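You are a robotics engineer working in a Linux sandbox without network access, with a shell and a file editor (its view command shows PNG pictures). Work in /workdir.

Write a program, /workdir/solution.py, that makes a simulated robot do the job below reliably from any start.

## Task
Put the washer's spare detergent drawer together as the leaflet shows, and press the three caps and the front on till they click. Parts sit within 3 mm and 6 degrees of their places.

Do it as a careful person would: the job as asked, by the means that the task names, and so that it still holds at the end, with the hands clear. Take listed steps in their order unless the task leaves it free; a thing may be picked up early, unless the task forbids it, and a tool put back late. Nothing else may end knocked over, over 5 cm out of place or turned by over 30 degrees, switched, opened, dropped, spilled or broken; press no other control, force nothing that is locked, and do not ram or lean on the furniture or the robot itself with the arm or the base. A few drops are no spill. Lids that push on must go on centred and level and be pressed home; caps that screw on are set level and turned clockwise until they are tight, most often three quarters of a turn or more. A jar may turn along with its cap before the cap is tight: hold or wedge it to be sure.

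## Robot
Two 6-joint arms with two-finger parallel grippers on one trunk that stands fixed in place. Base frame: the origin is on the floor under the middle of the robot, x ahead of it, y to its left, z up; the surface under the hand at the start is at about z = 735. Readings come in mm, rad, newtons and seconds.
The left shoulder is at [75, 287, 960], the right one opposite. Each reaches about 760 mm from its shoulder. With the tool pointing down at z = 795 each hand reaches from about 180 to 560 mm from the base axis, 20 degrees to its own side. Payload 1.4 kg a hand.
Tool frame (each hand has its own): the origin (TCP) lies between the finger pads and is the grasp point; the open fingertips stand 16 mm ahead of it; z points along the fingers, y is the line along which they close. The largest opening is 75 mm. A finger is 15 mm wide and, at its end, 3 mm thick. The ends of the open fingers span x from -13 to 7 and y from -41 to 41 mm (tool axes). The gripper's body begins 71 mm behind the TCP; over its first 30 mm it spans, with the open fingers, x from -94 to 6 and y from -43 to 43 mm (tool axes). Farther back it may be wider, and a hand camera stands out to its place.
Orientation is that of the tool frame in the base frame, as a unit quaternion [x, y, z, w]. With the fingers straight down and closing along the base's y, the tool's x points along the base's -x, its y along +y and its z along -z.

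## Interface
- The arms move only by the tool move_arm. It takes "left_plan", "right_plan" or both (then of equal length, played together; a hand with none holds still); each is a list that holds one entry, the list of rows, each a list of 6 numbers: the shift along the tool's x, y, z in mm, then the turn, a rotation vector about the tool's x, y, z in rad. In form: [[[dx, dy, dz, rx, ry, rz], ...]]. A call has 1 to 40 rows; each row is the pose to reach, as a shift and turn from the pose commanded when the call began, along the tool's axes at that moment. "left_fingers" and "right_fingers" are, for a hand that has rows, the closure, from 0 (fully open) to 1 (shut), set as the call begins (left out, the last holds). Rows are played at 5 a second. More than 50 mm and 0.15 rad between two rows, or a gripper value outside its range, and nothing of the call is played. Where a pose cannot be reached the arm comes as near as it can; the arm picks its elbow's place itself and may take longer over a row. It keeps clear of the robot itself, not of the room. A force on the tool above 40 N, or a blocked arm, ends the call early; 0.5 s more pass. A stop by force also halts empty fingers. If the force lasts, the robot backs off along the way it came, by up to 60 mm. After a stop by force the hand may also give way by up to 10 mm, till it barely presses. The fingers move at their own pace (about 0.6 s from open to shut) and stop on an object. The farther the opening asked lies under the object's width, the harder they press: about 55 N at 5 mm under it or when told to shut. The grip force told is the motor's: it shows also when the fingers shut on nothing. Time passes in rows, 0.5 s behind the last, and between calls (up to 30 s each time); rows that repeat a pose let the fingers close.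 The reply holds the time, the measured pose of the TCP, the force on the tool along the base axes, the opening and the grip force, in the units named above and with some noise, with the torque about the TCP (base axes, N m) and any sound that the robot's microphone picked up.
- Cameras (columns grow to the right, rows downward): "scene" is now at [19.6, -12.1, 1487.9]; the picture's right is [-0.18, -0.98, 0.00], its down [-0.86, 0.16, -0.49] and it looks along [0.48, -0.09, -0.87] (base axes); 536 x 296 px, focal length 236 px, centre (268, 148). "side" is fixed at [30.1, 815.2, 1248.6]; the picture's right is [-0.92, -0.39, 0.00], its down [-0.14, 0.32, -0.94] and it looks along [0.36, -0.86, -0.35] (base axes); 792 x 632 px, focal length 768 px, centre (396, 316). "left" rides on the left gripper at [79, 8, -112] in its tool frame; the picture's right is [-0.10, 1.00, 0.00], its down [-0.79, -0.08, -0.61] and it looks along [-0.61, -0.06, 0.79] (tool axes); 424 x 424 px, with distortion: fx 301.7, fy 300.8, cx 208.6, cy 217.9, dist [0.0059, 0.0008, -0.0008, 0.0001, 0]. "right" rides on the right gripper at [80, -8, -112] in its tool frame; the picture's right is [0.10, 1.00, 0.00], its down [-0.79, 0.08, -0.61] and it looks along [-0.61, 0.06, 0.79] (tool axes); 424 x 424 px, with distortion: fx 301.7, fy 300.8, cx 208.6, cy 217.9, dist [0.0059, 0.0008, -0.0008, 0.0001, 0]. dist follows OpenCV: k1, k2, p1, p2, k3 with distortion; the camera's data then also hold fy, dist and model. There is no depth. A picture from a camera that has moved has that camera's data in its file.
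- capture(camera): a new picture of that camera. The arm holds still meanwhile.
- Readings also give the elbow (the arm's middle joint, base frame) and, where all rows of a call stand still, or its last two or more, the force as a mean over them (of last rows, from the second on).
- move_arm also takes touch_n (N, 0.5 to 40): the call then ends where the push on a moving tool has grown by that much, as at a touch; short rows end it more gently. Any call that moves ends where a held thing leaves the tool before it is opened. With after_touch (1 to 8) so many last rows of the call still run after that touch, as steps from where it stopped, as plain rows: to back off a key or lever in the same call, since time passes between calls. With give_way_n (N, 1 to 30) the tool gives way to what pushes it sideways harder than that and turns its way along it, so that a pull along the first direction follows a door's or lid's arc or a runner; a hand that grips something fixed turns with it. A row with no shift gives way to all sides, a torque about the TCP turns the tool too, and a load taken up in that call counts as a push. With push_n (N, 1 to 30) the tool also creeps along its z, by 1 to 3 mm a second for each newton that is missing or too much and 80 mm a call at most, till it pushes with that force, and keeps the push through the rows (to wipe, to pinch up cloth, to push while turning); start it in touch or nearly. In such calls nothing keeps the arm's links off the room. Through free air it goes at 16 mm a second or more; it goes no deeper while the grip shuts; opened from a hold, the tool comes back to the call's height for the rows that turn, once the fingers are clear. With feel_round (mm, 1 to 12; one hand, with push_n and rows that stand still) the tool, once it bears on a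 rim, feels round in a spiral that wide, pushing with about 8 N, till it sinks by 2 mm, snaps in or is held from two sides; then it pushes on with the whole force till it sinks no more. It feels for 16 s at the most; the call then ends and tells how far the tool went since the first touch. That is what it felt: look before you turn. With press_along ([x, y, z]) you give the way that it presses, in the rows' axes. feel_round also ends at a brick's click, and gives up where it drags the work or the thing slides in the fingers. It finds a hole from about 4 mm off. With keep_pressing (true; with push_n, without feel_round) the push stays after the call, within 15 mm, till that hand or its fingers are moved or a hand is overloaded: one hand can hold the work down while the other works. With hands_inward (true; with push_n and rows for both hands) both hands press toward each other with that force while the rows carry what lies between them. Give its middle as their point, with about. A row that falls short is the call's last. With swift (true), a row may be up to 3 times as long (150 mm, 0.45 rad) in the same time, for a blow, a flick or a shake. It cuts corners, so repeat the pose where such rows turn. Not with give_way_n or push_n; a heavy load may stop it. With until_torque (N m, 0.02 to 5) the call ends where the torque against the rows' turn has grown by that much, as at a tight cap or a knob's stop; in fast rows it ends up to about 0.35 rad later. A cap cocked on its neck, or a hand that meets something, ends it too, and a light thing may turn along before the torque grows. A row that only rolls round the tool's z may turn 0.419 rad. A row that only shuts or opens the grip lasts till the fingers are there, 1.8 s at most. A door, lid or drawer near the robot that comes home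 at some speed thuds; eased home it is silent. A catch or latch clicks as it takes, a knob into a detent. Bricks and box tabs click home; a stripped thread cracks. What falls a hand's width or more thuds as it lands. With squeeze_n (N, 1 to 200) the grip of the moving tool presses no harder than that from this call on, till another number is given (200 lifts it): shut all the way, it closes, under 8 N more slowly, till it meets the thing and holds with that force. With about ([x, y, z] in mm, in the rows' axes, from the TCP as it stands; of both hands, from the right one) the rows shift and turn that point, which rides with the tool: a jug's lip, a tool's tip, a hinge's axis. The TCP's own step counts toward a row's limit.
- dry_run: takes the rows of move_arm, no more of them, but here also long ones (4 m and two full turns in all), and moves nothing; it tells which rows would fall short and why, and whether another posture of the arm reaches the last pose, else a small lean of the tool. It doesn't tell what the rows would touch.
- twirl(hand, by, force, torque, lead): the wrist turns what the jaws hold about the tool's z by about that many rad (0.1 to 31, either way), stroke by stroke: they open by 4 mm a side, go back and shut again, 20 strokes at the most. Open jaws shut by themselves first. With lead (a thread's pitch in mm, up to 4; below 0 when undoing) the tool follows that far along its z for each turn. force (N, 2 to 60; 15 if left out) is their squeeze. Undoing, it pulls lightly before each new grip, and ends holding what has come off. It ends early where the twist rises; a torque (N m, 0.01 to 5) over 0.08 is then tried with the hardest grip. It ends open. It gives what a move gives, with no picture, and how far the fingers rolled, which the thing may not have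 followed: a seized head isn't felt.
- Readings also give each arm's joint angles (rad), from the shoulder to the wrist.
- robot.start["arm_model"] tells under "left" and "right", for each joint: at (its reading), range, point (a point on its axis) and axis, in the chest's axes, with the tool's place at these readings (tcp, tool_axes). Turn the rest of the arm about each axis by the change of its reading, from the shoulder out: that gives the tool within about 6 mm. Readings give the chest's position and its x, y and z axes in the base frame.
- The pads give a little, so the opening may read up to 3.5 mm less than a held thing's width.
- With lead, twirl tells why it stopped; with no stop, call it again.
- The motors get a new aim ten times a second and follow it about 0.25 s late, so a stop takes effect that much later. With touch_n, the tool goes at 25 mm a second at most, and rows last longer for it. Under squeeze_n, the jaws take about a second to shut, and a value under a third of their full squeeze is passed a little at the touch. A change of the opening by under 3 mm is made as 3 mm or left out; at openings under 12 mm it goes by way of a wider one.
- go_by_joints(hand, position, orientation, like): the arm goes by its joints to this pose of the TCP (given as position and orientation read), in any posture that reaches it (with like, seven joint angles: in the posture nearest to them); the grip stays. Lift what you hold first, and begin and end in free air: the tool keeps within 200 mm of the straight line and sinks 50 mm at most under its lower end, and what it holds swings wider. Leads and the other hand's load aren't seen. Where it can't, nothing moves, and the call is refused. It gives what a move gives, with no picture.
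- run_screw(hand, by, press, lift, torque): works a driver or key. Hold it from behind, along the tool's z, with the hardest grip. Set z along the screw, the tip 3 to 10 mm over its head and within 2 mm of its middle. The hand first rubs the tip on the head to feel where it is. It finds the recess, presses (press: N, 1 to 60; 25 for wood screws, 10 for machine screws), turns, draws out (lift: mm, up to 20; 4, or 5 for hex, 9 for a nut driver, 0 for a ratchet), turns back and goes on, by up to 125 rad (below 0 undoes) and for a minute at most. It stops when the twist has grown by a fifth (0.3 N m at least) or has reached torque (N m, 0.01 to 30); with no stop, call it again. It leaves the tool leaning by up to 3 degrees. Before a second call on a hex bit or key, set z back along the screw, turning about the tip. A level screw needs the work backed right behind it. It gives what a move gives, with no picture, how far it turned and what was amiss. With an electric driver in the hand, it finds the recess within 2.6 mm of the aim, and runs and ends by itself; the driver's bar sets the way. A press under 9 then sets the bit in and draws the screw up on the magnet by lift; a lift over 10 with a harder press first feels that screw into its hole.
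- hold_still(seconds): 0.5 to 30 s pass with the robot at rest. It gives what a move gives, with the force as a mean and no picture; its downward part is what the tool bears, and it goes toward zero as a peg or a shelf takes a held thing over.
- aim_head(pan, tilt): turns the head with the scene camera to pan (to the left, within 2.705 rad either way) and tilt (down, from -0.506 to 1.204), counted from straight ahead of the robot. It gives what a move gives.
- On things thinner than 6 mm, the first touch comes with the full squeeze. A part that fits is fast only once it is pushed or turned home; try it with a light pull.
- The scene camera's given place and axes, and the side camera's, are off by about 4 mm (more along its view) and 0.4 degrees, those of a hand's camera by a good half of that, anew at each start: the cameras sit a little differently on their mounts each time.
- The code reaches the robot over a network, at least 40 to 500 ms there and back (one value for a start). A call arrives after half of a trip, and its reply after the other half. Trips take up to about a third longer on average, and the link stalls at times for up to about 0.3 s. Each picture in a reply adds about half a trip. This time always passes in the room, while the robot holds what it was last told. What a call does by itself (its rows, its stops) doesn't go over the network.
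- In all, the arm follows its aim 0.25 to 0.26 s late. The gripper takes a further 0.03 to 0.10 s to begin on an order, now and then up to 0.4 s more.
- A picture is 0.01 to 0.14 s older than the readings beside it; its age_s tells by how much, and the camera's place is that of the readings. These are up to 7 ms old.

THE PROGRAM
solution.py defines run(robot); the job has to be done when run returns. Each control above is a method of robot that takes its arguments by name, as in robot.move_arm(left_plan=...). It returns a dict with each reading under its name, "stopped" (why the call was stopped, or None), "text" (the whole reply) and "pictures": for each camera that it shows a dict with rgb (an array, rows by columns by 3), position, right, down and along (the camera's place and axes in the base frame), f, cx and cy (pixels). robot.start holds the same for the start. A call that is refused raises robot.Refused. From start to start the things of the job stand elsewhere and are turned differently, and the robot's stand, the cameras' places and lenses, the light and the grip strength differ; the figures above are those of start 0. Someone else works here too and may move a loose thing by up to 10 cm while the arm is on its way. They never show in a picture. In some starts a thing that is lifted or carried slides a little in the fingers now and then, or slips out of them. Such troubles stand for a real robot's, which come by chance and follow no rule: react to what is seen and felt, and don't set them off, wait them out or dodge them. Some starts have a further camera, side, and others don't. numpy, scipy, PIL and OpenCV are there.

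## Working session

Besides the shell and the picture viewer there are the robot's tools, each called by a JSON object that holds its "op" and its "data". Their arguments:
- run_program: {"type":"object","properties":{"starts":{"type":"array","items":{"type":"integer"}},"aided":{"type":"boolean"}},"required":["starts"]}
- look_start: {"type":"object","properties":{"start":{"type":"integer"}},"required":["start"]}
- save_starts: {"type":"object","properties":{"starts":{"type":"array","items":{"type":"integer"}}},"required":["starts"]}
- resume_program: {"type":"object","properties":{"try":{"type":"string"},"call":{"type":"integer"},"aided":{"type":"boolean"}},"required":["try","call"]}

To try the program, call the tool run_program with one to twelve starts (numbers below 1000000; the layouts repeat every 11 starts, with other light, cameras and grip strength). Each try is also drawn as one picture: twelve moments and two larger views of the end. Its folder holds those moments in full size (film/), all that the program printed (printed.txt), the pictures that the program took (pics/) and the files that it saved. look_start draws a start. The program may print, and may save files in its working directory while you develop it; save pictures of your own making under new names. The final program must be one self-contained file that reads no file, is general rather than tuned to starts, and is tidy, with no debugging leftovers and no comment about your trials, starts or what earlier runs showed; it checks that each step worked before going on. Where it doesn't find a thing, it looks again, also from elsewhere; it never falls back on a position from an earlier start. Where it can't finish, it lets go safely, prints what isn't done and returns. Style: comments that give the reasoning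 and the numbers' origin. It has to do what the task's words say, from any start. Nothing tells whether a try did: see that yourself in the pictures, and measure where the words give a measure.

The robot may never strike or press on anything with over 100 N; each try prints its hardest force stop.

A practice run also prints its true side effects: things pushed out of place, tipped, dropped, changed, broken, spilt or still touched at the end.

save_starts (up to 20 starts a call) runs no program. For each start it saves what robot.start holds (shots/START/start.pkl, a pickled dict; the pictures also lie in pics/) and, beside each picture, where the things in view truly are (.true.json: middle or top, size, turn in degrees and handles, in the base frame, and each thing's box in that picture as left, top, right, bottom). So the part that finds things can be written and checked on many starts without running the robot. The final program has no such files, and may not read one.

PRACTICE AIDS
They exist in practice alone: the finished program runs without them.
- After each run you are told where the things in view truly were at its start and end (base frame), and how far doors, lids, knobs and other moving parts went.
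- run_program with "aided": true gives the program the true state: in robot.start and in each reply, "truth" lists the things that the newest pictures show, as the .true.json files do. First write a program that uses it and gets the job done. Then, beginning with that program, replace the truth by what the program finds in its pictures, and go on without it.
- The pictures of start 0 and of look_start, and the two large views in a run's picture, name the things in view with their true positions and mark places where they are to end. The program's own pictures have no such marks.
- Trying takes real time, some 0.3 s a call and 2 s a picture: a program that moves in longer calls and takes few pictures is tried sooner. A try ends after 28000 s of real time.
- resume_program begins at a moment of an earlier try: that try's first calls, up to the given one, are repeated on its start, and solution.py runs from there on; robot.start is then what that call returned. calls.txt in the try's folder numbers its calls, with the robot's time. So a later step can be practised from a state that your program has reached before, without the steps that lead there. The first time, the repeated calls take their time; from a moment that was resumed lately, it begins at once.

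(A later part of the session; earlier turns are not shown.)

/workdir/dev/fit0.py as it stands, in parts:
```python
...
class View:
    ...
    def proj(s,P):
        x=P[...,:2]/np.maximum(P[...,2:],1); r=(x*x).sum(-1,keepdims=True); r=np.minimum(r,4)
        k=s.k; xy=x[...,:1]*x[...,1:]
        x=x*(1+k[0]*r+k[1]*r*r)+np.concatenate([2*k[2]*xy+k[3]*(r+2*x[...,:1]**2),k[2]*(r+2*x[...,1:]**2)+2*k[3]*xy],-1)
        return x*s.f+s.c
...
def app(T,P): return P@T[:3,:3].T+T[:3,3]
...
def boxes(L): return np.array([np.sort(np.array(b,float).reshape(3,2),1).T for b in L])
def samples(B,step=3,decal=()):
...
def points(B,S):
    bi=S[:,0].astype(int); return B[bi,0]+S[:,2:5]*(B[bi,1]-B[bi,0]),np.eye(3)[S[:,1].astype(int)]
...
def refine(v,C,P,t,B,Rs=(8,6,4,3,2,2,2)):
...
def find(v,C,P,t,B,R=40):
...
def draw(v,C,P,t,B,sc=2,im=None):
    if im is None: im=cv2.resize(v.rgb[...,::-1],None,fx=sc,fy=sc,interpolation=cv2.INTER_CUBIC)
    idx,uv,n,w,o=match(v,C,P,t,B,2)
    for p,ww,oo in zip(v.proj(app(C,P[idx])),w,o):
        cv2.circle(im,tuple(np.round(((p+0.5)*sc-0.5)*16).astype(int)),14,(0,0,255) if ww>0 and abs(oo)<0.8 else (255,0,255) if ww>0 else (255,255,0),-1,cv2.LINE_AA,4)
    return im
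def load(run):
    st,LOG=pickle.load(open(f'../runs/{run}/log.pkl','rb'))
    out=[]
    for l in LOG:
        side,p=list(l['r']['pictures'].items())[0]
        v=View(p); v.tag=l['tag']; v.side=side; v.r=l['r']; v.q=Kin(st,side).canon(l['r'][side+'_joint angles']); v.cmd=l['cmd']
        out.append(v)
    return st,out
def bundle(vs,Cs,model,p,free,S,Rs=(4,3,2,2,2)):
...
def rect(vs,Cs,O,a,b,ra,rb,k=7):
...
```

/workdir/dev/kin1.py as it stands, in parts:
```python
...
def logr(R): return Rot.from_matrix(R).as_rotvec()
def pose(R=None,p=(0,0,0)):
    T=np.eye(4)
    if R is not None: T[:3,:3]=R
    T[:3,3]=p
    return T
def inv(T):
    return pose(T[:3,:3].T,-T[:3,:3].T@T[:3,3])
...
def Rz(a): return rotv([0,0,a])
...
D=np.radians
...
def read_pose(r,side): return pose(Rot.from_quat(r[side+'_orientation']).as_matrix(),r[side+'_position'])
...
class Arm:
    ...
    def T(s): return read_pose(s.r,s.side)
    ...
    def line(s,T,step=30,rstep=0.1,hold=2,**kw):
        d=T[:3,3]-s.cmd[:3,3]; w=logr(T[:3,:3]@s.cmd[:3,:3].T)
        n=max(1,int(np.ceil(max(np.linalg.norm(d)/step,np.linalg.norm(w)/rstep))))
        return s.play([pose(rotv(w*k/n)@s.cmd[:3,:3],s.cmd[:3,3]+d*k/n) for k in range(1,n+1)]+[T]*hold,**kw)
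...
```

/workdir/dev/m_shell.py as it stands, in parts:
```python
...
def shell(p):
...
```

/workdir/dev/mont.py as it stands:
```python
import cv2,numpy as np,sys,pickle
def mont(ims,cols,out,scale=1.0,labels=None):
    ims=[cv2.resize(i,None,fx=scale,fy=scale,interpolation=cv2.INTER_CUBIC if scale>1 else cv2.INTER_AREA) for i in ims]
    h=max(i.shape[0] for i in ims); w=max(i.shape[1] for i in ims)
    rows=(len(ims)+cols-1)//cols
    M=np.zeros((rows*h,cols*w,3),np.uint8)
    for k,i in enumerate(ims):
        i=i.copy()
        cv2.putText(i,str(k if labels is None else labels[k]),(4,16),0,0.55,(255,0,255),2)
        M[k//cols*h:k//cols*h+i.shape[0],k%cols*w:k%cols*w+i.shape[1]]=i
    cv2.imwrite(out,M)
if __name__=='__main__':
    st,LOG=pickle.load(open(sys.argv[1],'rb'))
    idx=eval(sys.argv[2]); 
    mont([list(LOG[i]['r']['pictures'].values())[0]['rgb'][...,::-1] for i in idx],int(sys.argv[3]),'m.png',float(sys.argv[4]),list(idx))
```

View /workdir/m.png

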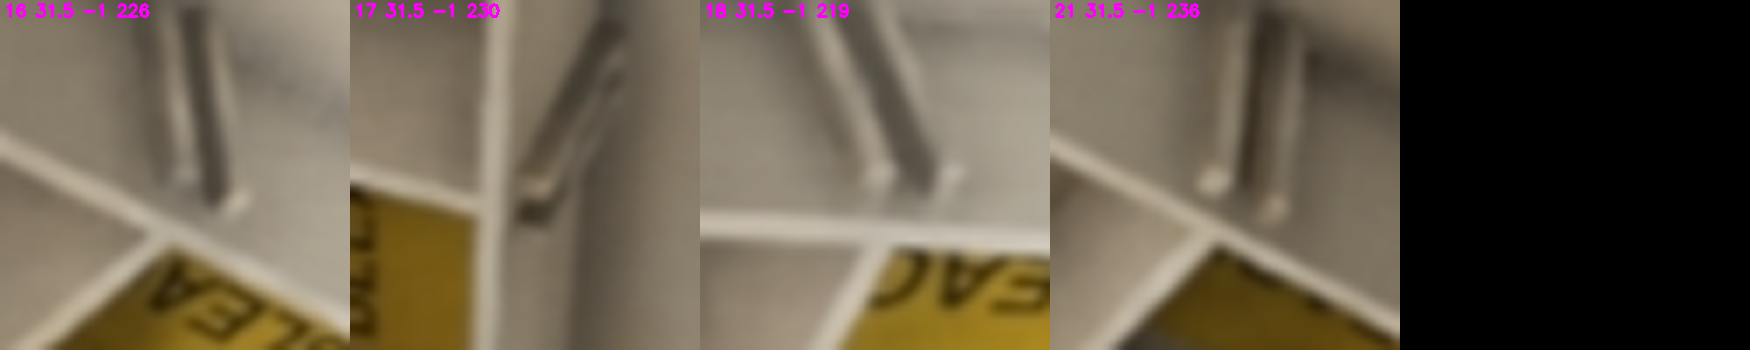

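```bash
cd /workdir/dev; cat > t.py <<'E'
from m_shell import *
st,V=load('005_start4'); _,V2=load('004_start4')
vs=[v for v in V+V2 if v.tag in('shell','sw','w','shut')]
p,Cs,sel=pickle.load(open('shellfit.pkl','rb'))
vs=[vs[i] for i in sel]
p.update(c1=108,xb=-117,xf=117,wy=59.6,wy2=-59.6,W=62.5)
m=lambda p:shell(p)[:12]
S=samples(m(p),3,(9,10,11)); S=S[S[:,5]==1]
p,Cs=bundle(vs,Cs,m,p,['H','fl'],S,(2,2))
print(p['H'],p['fl'])
pickle.dump((p,Cs,sel),open('shellfit.pkl','wb'))
ims=[];lab=[]
for x in(31.5,-52.5):
  for y,sg in((-3,-1),(-4,-1),(-5,-1),(-56.5,1)):
    I=[i for i,(v,C) in enumerate(zip(vs,Cs)) if (inv(C)[:3,3][1]-y)*sg>30 and v.side=='right']
    R=rect([vs[i] for i in I],[Cs[i] for i in I],(x,y,0),(1,0,0),(0,0,1),(-15,15),(10,42),14)
    M=np.nan_to_num(np.nanmean(R,0)); M=np.clip((M-M.mean())*3+128,0,255).astype(np.uint8)
    for k in range(-10,11,5): cv2.line(M,((k+15)*14,0),((k+15)*14,12),(255,0,0),1)
    for k in range(15,41,5): cv2.line(M,(0,(k-10)*14),(12,(k-10)*14),(255,0,0),1)
    ims.append(M[::-1,:,::-1].copy()); lab.append(f'{x} {y} n={len(I)}')
mont(ims,4,'../m.png',1,lab)
E
time python3 t.py
```

```text
34.709992077146985 2.8163096305829596
real	0m3.124s
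user	0m3.029s
sys	0m0.414s
```

View /workdir/m.png

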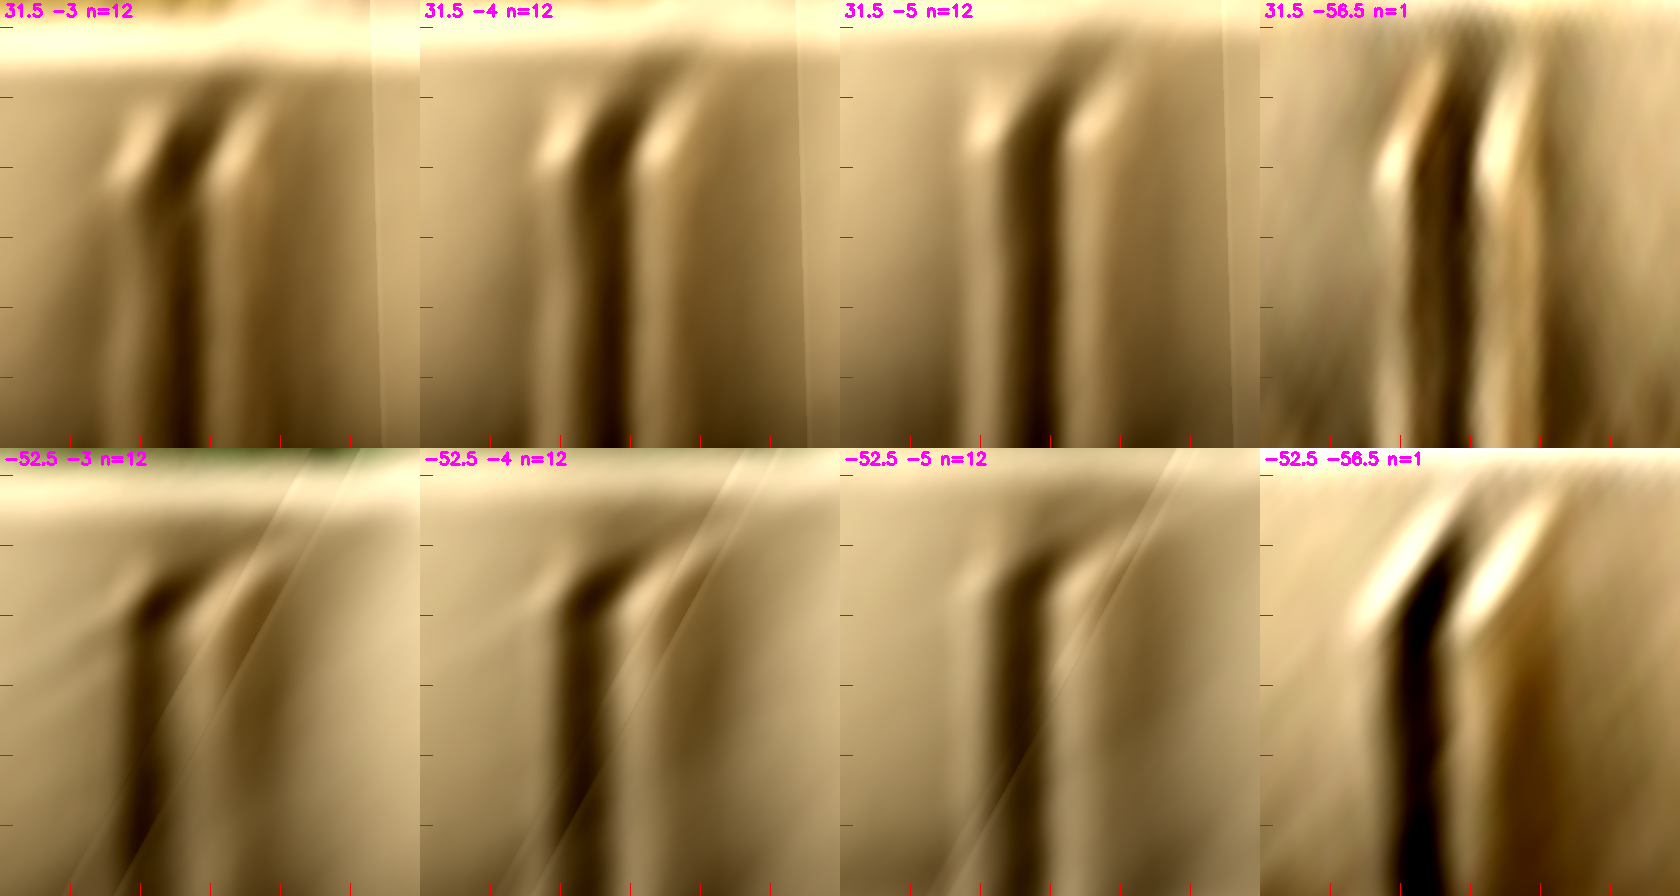

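```bash
cd /workdir/dev; cat > t.py <<'E'
from m_shell import *
st,V=load('005_start4'); _,V2=load('004_start4')
vs=[v for v in V+V2 if v.tag in('shell','sw','w','shut')]
p,_,sel=pickle.load(open('shellfit.pkl','rb'))
Cs=pickle.load(open('shellC.pkl','rb'))
B=shell(p)[:12]; S=samples(B,3,(9,10,11)); S=S[S[:,5]==1]; P,t=points(B,S)
O=pose(Rz(D(-91)),[456,-11,745])
data=[]
for v,C in zip(vs,Cs):
    C,s=refine(v,C,P,t,B,(3,3,2,2,2))
    Tt=read_pose(v.r,v.side); X=inv(Tt)@v.T
    true=O@inv(C)@inv(X)
    print(v.side[0],'%.2f'%s,np.degrees(v.q).round(1),'dp',(true[:3,3]-Tt[:3,3]).round(1),'dr',np.degrees(logr(true[:3,:3]@Tt[:3,:3].T)).round(2),'tool',np.degrees(logr(Tt[:3,:3].T@true[:3,:3])).round(2))
    data.append((v.side,v.q,Tt,X,C,v.cmd,v.T))
pickle.dump(data,open('cal4.pkl','wb'))
E
time python3 t.py
```

```text
l 0.83 [-38.7  23.5  84.7  51.3   0.6  -3.2] dp [-1.5 -5.4 -1. ] dr [-0.02 -1.5  -1.13] tool [-0.4  -1.22  1.37]
l 0.85 [-41.3  23.5  95.   36.7   2.4  23.1] dp [-2.5 -4.6 -0.8] dr [ 0.09 -1.45 -0.93] tool [-0.92 -0.78  1.23]
l 0.84 [-35.2  22.8  99.   34.6   0.4 -49.3] dp [-1.4 -6.1 -0. ] dr [ 0.43 -1.79 -1.18] tool [ 0.41 -1.41  1.63]
l 0.89 [-33.9  19.1 106.5  30.6  -0.1 -87.9] dp [-0.6 -4.5  0.5] dr [ 0.5  -2.   -1.17] tool [ 1.34 -0.98  1.7 ]
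l 0.80 [-44.5  18.9 106.4  30.6   3.5  80.3] dp [-3.3 -2.1 -1.3] dr [ 0.11 -1.6  -0.84] tool [-1.25  0.54  1.19]
l 0.77 [-37.   28.3  99.9  27.7   1.4  -1. ] dp [-2.7 -5.4  0.1] dr [ 0.26 -1.62 -1.31] tool [-0.53 -1.19  1.65]
l 0.85 [-29.4  27.9 105.3  23.3  -2.1 -49.1] dp [-1.1 -4.9  0.2] dr [ 0.44 -1.76 -1.23] tool [ 0.52 -1.32  1.67]
l 0.81 [-41.9  27.7 104.1  23.7   2.5  32.4] dp [-2.2 -3.2 -0.8] dr [-0.09 -1.45 -0.98] tool [-1.   -0.78  1.21]
l 0.80 [-37.3  24.2  97.4  34.4   0.4 -21.4] dp [-2.5 -6.7 -0.6] dr [ 0.16 -1.65 -1.35] tool [ 0.   -1.31  1.68]
l 0.80 [-37.3  24.2  97.4  34.8   0.4 -21.4] dp [-2.4 -6.3 -0.6] dr [ 0.16 -1.6  -1.36] tool [ 0.   -1.28  1.67]
l 0.80 [-37.2  24.2  96.6  35.5   1.  -21.4] dp [-2.9 -6.7 -0. ] dr [ 0.11 -1.62 -1.3 ] tool [ 0.03 -1.33  1.6 ]
l 0.80 [-36.8  24.3  95.7  36.4   1.7 -21. ] dp [-2.7 -6.8  0. ] dr [ 0.08 -1.61 -1.27] tool [ 0.06 -1.35  1.54]
l 0.80 [-36.6  24.3  95.1  37.    2.8 -20.4] dp [-2.5 -6.7  0.3] dr [ 0.09 -1.59 -1.21] tool [ 0.03 -1.37  1.46]
l 0.82 [-36.3  25.1  94.3  37.6   3.2 -19.7] dp [-2.4 -6.7 -0. ] dr [ 0.07 -1.57 -1.27] tool [ 0.05 -1.37  1.48]
l 0.81 [-36.3  25.   94.3  37.6   3.2 -19.8] dp [-2.  -6.1 -0.1] dr [ 0.18 -1.58 -1.23] tool [-0.06 -1.35  1.49]
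l 0.82 [-36.5  25.   94.4  37.6   3.  -20. ] dp [-1.2 -5.3 -0.1] dr [ 0.32 -1.61 -1.1 ] tool [-0.24 -1.35  1.43]
l 0.81 [-36.6  24.9  94.4  37.5   2.2 -20.8] dp [-0.7 -4.1 -0.4] dr [ 0.33 -1.65 -0.97] tool [-0.3  -1.38  1.34]
l 0.81 [-36.7  24.8  95.1  36.7   1.5 -21.6] dp [-0.5 -4.4 -0.5] dr [ 0.39 -1.66 -0.88] tool [-0.37 -1.37  1.3 ]
l 0.79 [-36.9  24.1  95.7  36.    0.7 -21.9] dp [-0.4 -4.2 -0.4] dr [ 0.36 -1.69 -0.91] tool [-0.32 -1.37  1.35]
l 0.81 [-37.3  23.4  96.5  35.1   0.  -22.9] dp [-0.5 -4.5 -0.3] dr [ 0.41 -1.69 -0.87] tool [-0.36 -1.34  1.36]
l 0.82 [-37.6  22.7  97.2  34.4  -0.7 -23.6] dp [-0.5 -4.4 -0.4] dr [ 0.41 -1.72 -0.85] tool [-0.36 -1.35  1.38]
l 0.80 [-38.1  21.6  98.2  33.5  -1.2 -24.6] dp [-0.5 -4.2 -0.3] dr [ 0.35 -1.8  -0.87] tool [-0.29 -1.42  1.42]
l 0.82 [-37.9  21.7  98.2  33.5  -1.4 -24.5] dp [-1.5 -5.8 -0.1] dr [ 0.3  -1.77 -0.99] tool [-0.19 -1.38  1.51]
l 0.80 [-37.8  21.7  98.1  33.6  -1.3 -24.1] dp [-2.7 -6.9  0.2] dr [ 0.16 -1.72 -1.18] tool [ 0.02 -1.33  1.61]
l 0.79 [-37.7  21.8  97.9  34.1  -0.4 -23.2] dp [-2.8 -6.9  0.4] dr [ 0.08 -1.71 -1.22] tool [ 0.09 -1.37  1.6 ]
l 0.80 [-37.5  22.1  97.4  34.8   0.5 -22.5] dp [-2.7 -6.8  0.7] dr [ 0.1  -1.66 -1.23] tool [ 0.08 -1.35  1.57]
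l 0.79 [-37.   23.3  96.2  35.7   1.  -21.7] dp [-2.8 -6.8  0.3] dr [ 0.09 -1.66 -1.22] tool [ 0.05 -1.38  1.53]
r 0.79 [20.9 27.  79.7 72.9  0.5 65.2] dp [ 0.6 -7.3 -1.3] dr [ 1.15 -0.33  0.8 ] tool [-1.06  0.58 -0.8 ]
r 0.85 [ 31.9  28.3  77.5  73.4   0.6 -57.1] dp [-0.4  0.9 -1.4] dr [ 0.17 -0.36  0.17] tool [ 0.35 -0.17 -0.17]
r 0.88 [ 31.9  28.3  77.5  73.4   0.6 -57.1] dp [-0.3  1.  -1.4] dr [ 0.17 -0.31  0.22] tool [ 0.31 -0.17 -0.22]
r 0.88 [ 31.9  28.3  77.5  73.4   0.6 -57.1] dp [-0.3  1.  -1.4] dr [ 0.19 -0.31  0.21] tool [ 0.3  -0.2  -0.21]
r 0.87 [ 31.9  28.3  77.5  73.4   0.6 -57.1] dp [-0.8  1.1 -1.6] dr [ 0.21 -0.46  0.18] tool [ 0.45 -0.22 -0.19]
r 0.93 [35.8 21.  88.1 52.1  0.4  0.4] dp [ 1.4 -1.8 -1.6] dr [ 0.13 -0.04  0.41] tool [-0.2  -0.11 -0.37]
r 0.94 [34.  21.1 99.1 35.5  0.5 28.2] dp [-0.2 -1.7 -1.2] dr [-0.04 -0.16  0.76] tool [-0.22  0.   -0.74]
r 0.95 [ 40.6  20.5 101.9  34.   -1.7 -44. ] dp [-0.  -1.3 -2. ] dr [ 0.   -0.    0.38] tool [-0.1  -0.12 -0.35]
r 0.88 [ 42.4  17.  108.9  30.5  -2.4 -82.3] dp [-1.1 -1.5 -2.4] dr [-0.    0.08  0.39] tool [-0.08 -0.2  -0.34]
r 0.94 [ 30.8  16.7 109.4  30.1   1.2  85.2] dp [-1.2 -2.9 -1.5] dr [-0.23 -0.21  0.64] tool [-0.05 -0.02 -0.71]
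r 0.94 [26.5 29.8 95.9 33.7  0.2  1.7] dp [ 0.3  0.1 -0. ] dr [ 0.28 -0.14  0.58] tool [-0.39 -0.24 -0.48]
r 0.87 [ 34.2  27.3 105.   29.5  -2.3 -55.3] dp [ 0.1 -1.5 -1.5] dr [0.1  0.2  0.32] tool [-0.24 -0.18 -0.25]
r 0.95 [22.9 29.1 97.6 32.7  0.1 22. ] dp [ 0.4 -1.4  0. ] dr [ 0.09 -0.18  0.68] tool [-0.31 -0.09 -0.63]
r 0.95 [ 16.   22.6 114.8  24.1   2.3  90.3] dp [-1.  -2.  -0.4] dr [-0.08 -0.24  0.6 ] tool [-0.19  0.06 -0.62]
r 0.96 [36.6 42.8 64.6 63.4 -0.4  5.9] dp [ 0.3 -0.1 -1.8] dr [ 0.15 -0.09  0.62] tool [-0.18 -0.15 -0.6 ]
r 0.92 [ 37.2  24.7 100.3  31.6  -2.3   6.3] dp [ 1.  -2.9 -1.5] dr [-0.02  0.03  0.44] tool [-0.18  0.04 -0.41]
r 0.94 [ 39.9  58.9  39.2  80.9  -0.6 -69.2] dp [ 1.6 -0.8 -2.5] dr [0.06 0.05 0.04] tool [-0.03 -0.08 -0.03]
l 0.81 [-39.4  31.   87.3  42.7   2.5  -8.4] dp [-1.9 -5.5 -0.8] dr [-0.   -1.45 -1.25] tool [-0.29 -1.24  1.43]
real	0m3.270s
user	0m3.310s
sys	0m0.207s
```

```bash
cd /workdir/dev; cat > t.py <<'E'
from fit0 import *
from mont import mont
st,V=load('005_start4'); _,V2=load('004_start4')
def crop(v,x,y,w=200,h=160): return v.rgb[y:y+h,x:x+w,::-1].copy()
mont([crop(V[11],100,90),crop(V[51],100,50,220),crop(V[52],120,10,200,190),crop(V[50],50,180,220),crop(V2[7],90,70,240),crop(V[12],0,110,130,140)],3,'../m.png',2.75)
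mont([crop(V2[13],100,0,220,220),crop(V2[11],120,0,220,220),crop(V2[15],120,20,220,220),crop(V2[16],90,20,220,220),crop(V2[9],110,0,260,220),crop(V[51],200,0,220,220)],3,'../z.png',2.55)
E
time python3 t.py
```

```text
real	0m1.478s
user	0m1.564s
sys	0m0.150s
```

View /workdir/m.png

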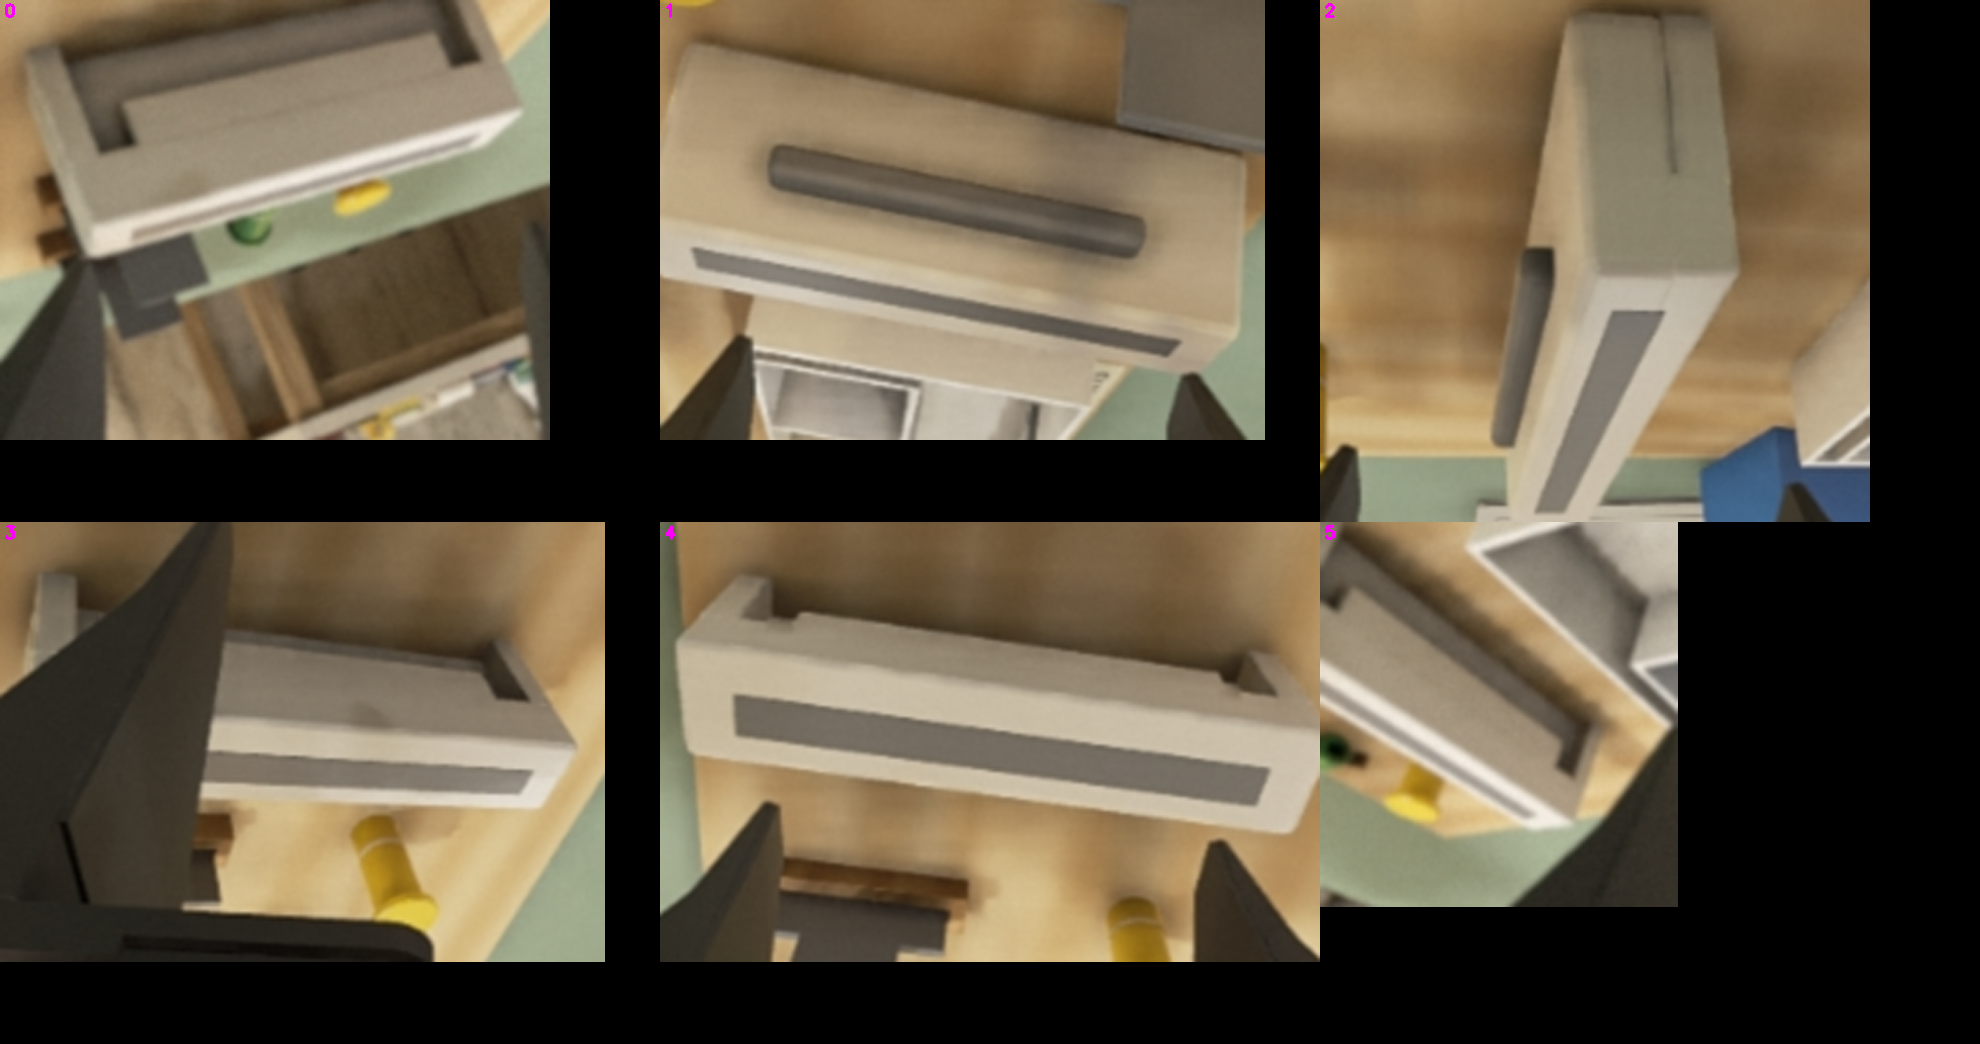

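View /workdir/z.png

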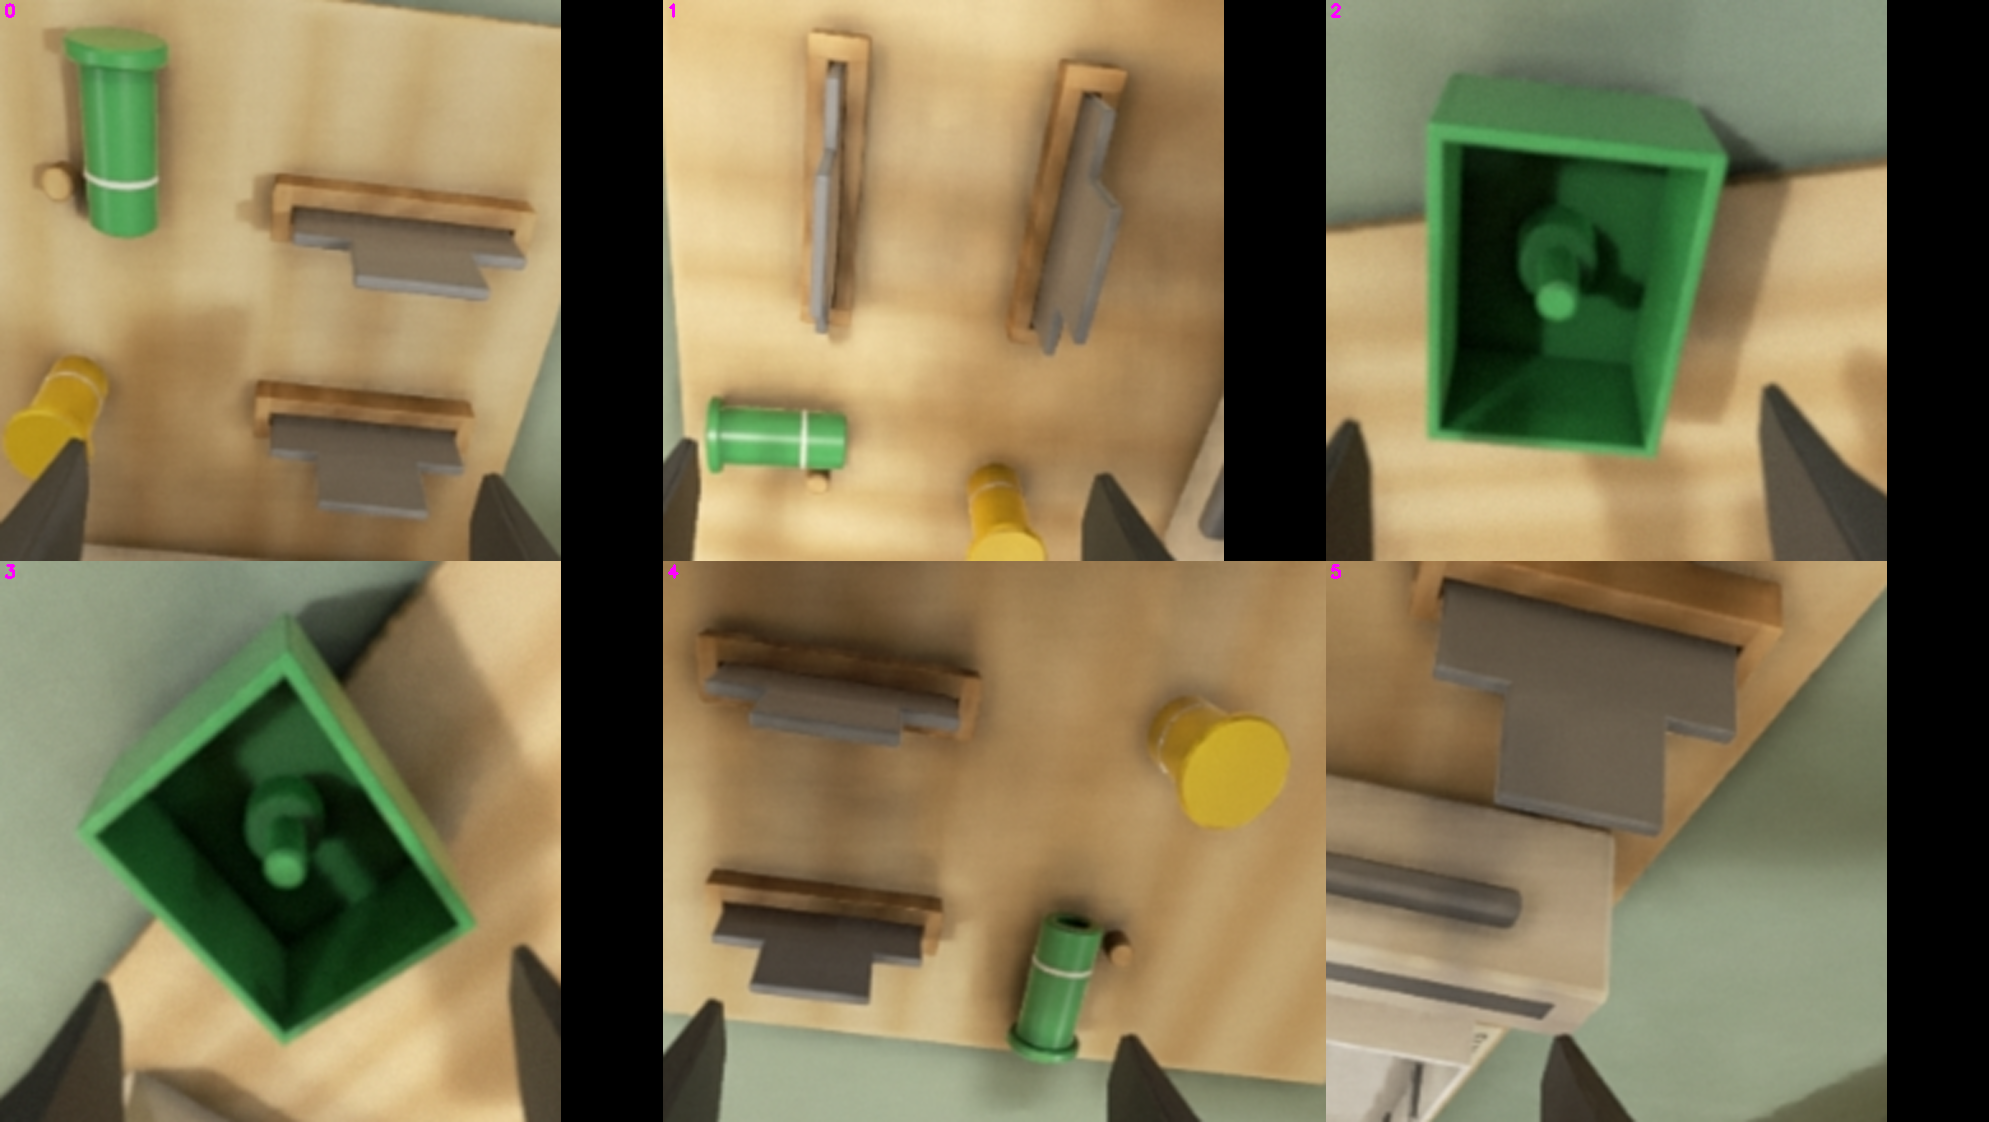

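```bash
cd /workdir/dev; cat > t.py <<'E'
from fit0 import *
from mont import mont
st,V=load('005_start4'); _,V2=load('004_start4')
def go(vs,Os,model,p,free,dec,step,out,R=25):
    B=model(p); S=samples(B,step,dec); S=S[S[:,5]==1]; P,t=points(B,S)
    Cs=[find(v,inv(v.T)@O,P,t,B,R)[0] for v,O in zip(vs,Os)]
    p,Cs=bundle(vs,Cs,model,p,free,S,(5,4,3,3,2,2,2))
    B=model(p); P,t=points(B,S)
    print({k:round(float(p[k]),2) for k in free})
    ims=[]
    for v,C in zip(vs,Cs):
        im=draw(v,C,P,t,B,2); c=v.proj(app(C,P.mean(0)))*2
        ims.append(cv2.getRectSubPix(im,out[1],tuple(c)))
        O=v.T@C; print('  ',O[:3,3].round(1),np.degrees(logr(O[:3,:3])).round(1))
    mont(ims,out[2],out[0])
    return p,Cs
def front(p):
    g=type('P',(),p)
    return boxes([(g.xp,g.T,-g.L,g.L,0,g.H),(-g.T,g.T,-g.L,g.L,g.zb,g.H),(-g.T,g.T,g.yc,g.L,0,g.H),(-g.T,g.T,-g.yc,-g.L,0,g.H),
      (-g.T,g.xt,-g.yt,g.yt,g.zt,g.zb),(g.sx0,g.sx1,-g.sy,g.sy,g.H,g.H+0.2),(g.T,g.hx,-g.hy,g.hy,g.h0,g.h1)])
p=dict(T=13,L=72,H=53,xp=-1,zb=36,yc=63.3,xt=-7,yt=52,zt=20,sx0=-5,sx1=5,sy=58,hx=20,hy=42,h0=27,h1=37)
vs=[V[11],V[50],V[51],V[52]]+V2[3:9]
p,Cs=go(vs,[pose(Rz(D(-91)),[452,-217,744])]*len(vs),front,p,'T H xp zb yc yt zt sx0 sx1 sy hx hy h0 h1'.split(),(5,),2,('../m.png',(490,400),4))
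pickle.dump((p,Cs),open('front.pkl','wb'))
def div(p):
    g=type('P',(),p)
    return boxes([(-g.T,g.T,-g.L,g.L,8,g.h),(-g.T,g.T,-g.l,g.l,g.h,g.H),(-g.a,-g.c,-g.b,g.b,0,g.z),(g.a,g.c,-g.b,g.b,0,g.z),(-g.a,g.a,g.b,g.d,0,g.z),(-g.a,g.a,-g.b,-g.d,0,g.z)])
vs=V2[9:14]*2+[V[51],V[52],V2[8]]
go(vs,[pose(Rz(D(-91)),[414,-355,744])]*5+[pose(Rz(D(-91)),[415,-295,744])]*8,div,dict(T=1.5,L=28.5,h=33,l=15,H=56,a=6.5,c=2.5,b=33,d=29.5,z=9),'T h l H a b z'.split(),(),1.5,('../z.png',(280,280),7))
def ins(p):
    g=type('P',(),p)
    return boxes([(-g.L,g.L,-g.W,g.W,0,3),(-g.L,g.L,g.w,g.W,0,g.H),(-g.L,g.L,-g.w,-g.W,0,g.H),(g.l,g.L,-g.W,g.W,0,g.H),(-g.l,-g.L,-g.W,g.W,0,g.H)])
vs=V2[15:18]+[V2[0],V[47],V[49],V[50]]
p,Cs=go(vs,[pose(Rz(D(-14)),[381,210,744])]*3+[pose(Rz(D(73)),[600,-93,744])]*4,ins,dict(L=35.2,W=28,l=32.7,w=25.5,H=46),'W l w H'.split(),(),2,('../y.png',(330,330),6))
pickle.dump((p,Cs),open('ins.pkl','wb'))
E
time python3 t.py; cd ..; python3 -c "
import cv2,numpy as np
a=[cv2.imread(f) for f in('m.png','z.png')]+[cv2.imread('y.png')[:330]]
w=max(i.shape[1] for i in a)
cv2.imwrite('m.png',np.vstack([np.pad(i,((0,0),(0,w-i.shape[1]),(0,0))) for i in a]))"
```

```text
{'T': 13.25, 'H': 53.04, 'xp': -1.63, 'zb': 34.11, 'yc': 64.07, 'yt': 51.78, 'zt': 21.53, 'sx0': -3.93, 'sx1': 5.69, 'sy': 60.58, 'hx': 20.2, 'hy': 44.58, 'h0': 31.55, 'h1': 37.32}
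   [ 451.6 -215.8  742.2] [ -3.7  -0.1 -91. ]
   [ 452.4 -215.2  742.8] [  0.5   2.6 -92.2]
   [ 450.2 -215.6  740.9] [  1.9   4.6 -89.8]
   [ 450.7 -215.7  742.8] [  0.2   1.3 -91.4]
   [ 451.3 -217.2  743.1] [  0.6   1.  -91.2]
   [ 451.1 -216.7  742.1] [  1.7   2.1 -91.5]
   [ 445.8 -208.3  748.2] [  4.8  10.1 -90.9]
   [ 451.6 -218.7  741.2] [  0.6  -1.1 -91.2]
   [ 452.1 -218.3  742.2] [ -0.6  -0.3 -91.5]
   [ 447.5 -216.5  745.4] [ -0.9   1.4 -91.1]
{'T': 1.33, 'h': 33.26, 'l': 14.67, 'H': 58.52, 'a': 7.15, 'b': 34.24, 'z': 12.15}
   [ 412.4 -356.4  742. ] [ -2.3  -1.  -91.4]
   [ 411.8 -354.3  742.2] [ -1.2  -1.2 -90.7]
   [ 411.6 -354.9  741.6] [  0.5  -1.5 -90.4]
   [ 412.3 -357.1  743. ] [  0.7   0.2 -91.6]
   [ 412.1 -356.9  742.5] [ -0.8   0.7 -91. ]
   [ 409.9 -298.4  726.5] [ -4.    3.6 -92.5]
   [ 409.  -294.5  739.4] [  1.   -5.4 -90.9]
   [ 412.1 -294.1  741.1] [ -0.2   0.1 -91.2]
   [ 414.1 -296.2  741.8] [  2.3   0.7 -92.1]
   [ 413.4 -296.1  741.9] [  0.3   1.8 -90.7]
   [ 415.4 -301.5  739.2] [ -2.3  -5.9 -93.7]
   [ 419.7 -295.4  738.6] [  0.2  -1.3 -91.2]
   [ 417.2 -296.1  739.3] [ -0.   -1.7 -90.9]
{'W': 27.94, 'l': 32.38, 'w': 25.11, 'H': 45.46}
   [378.  213.8 746.1] [  0.1   1.8 -12.1]
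   [378.9 212.5 745.7] [  0.6   1.7 -12.6]
   [377.3 213.6 743.3] [  0.    1.4 -12.2]
   [600.5 -94.8 745.7] [-0.4 -0.1 72.9]
   [602.4 -94.2 742.5] [-0.   0.5 72.9]
   [601.9 -92.8 742.4] [ 0.4  0.6 72.8]
   [602.6 -92.3 744.1] [-0.3  0.  72.9]
real	0m14.341s
user	0m14.206s
sys	0m0.368s
```

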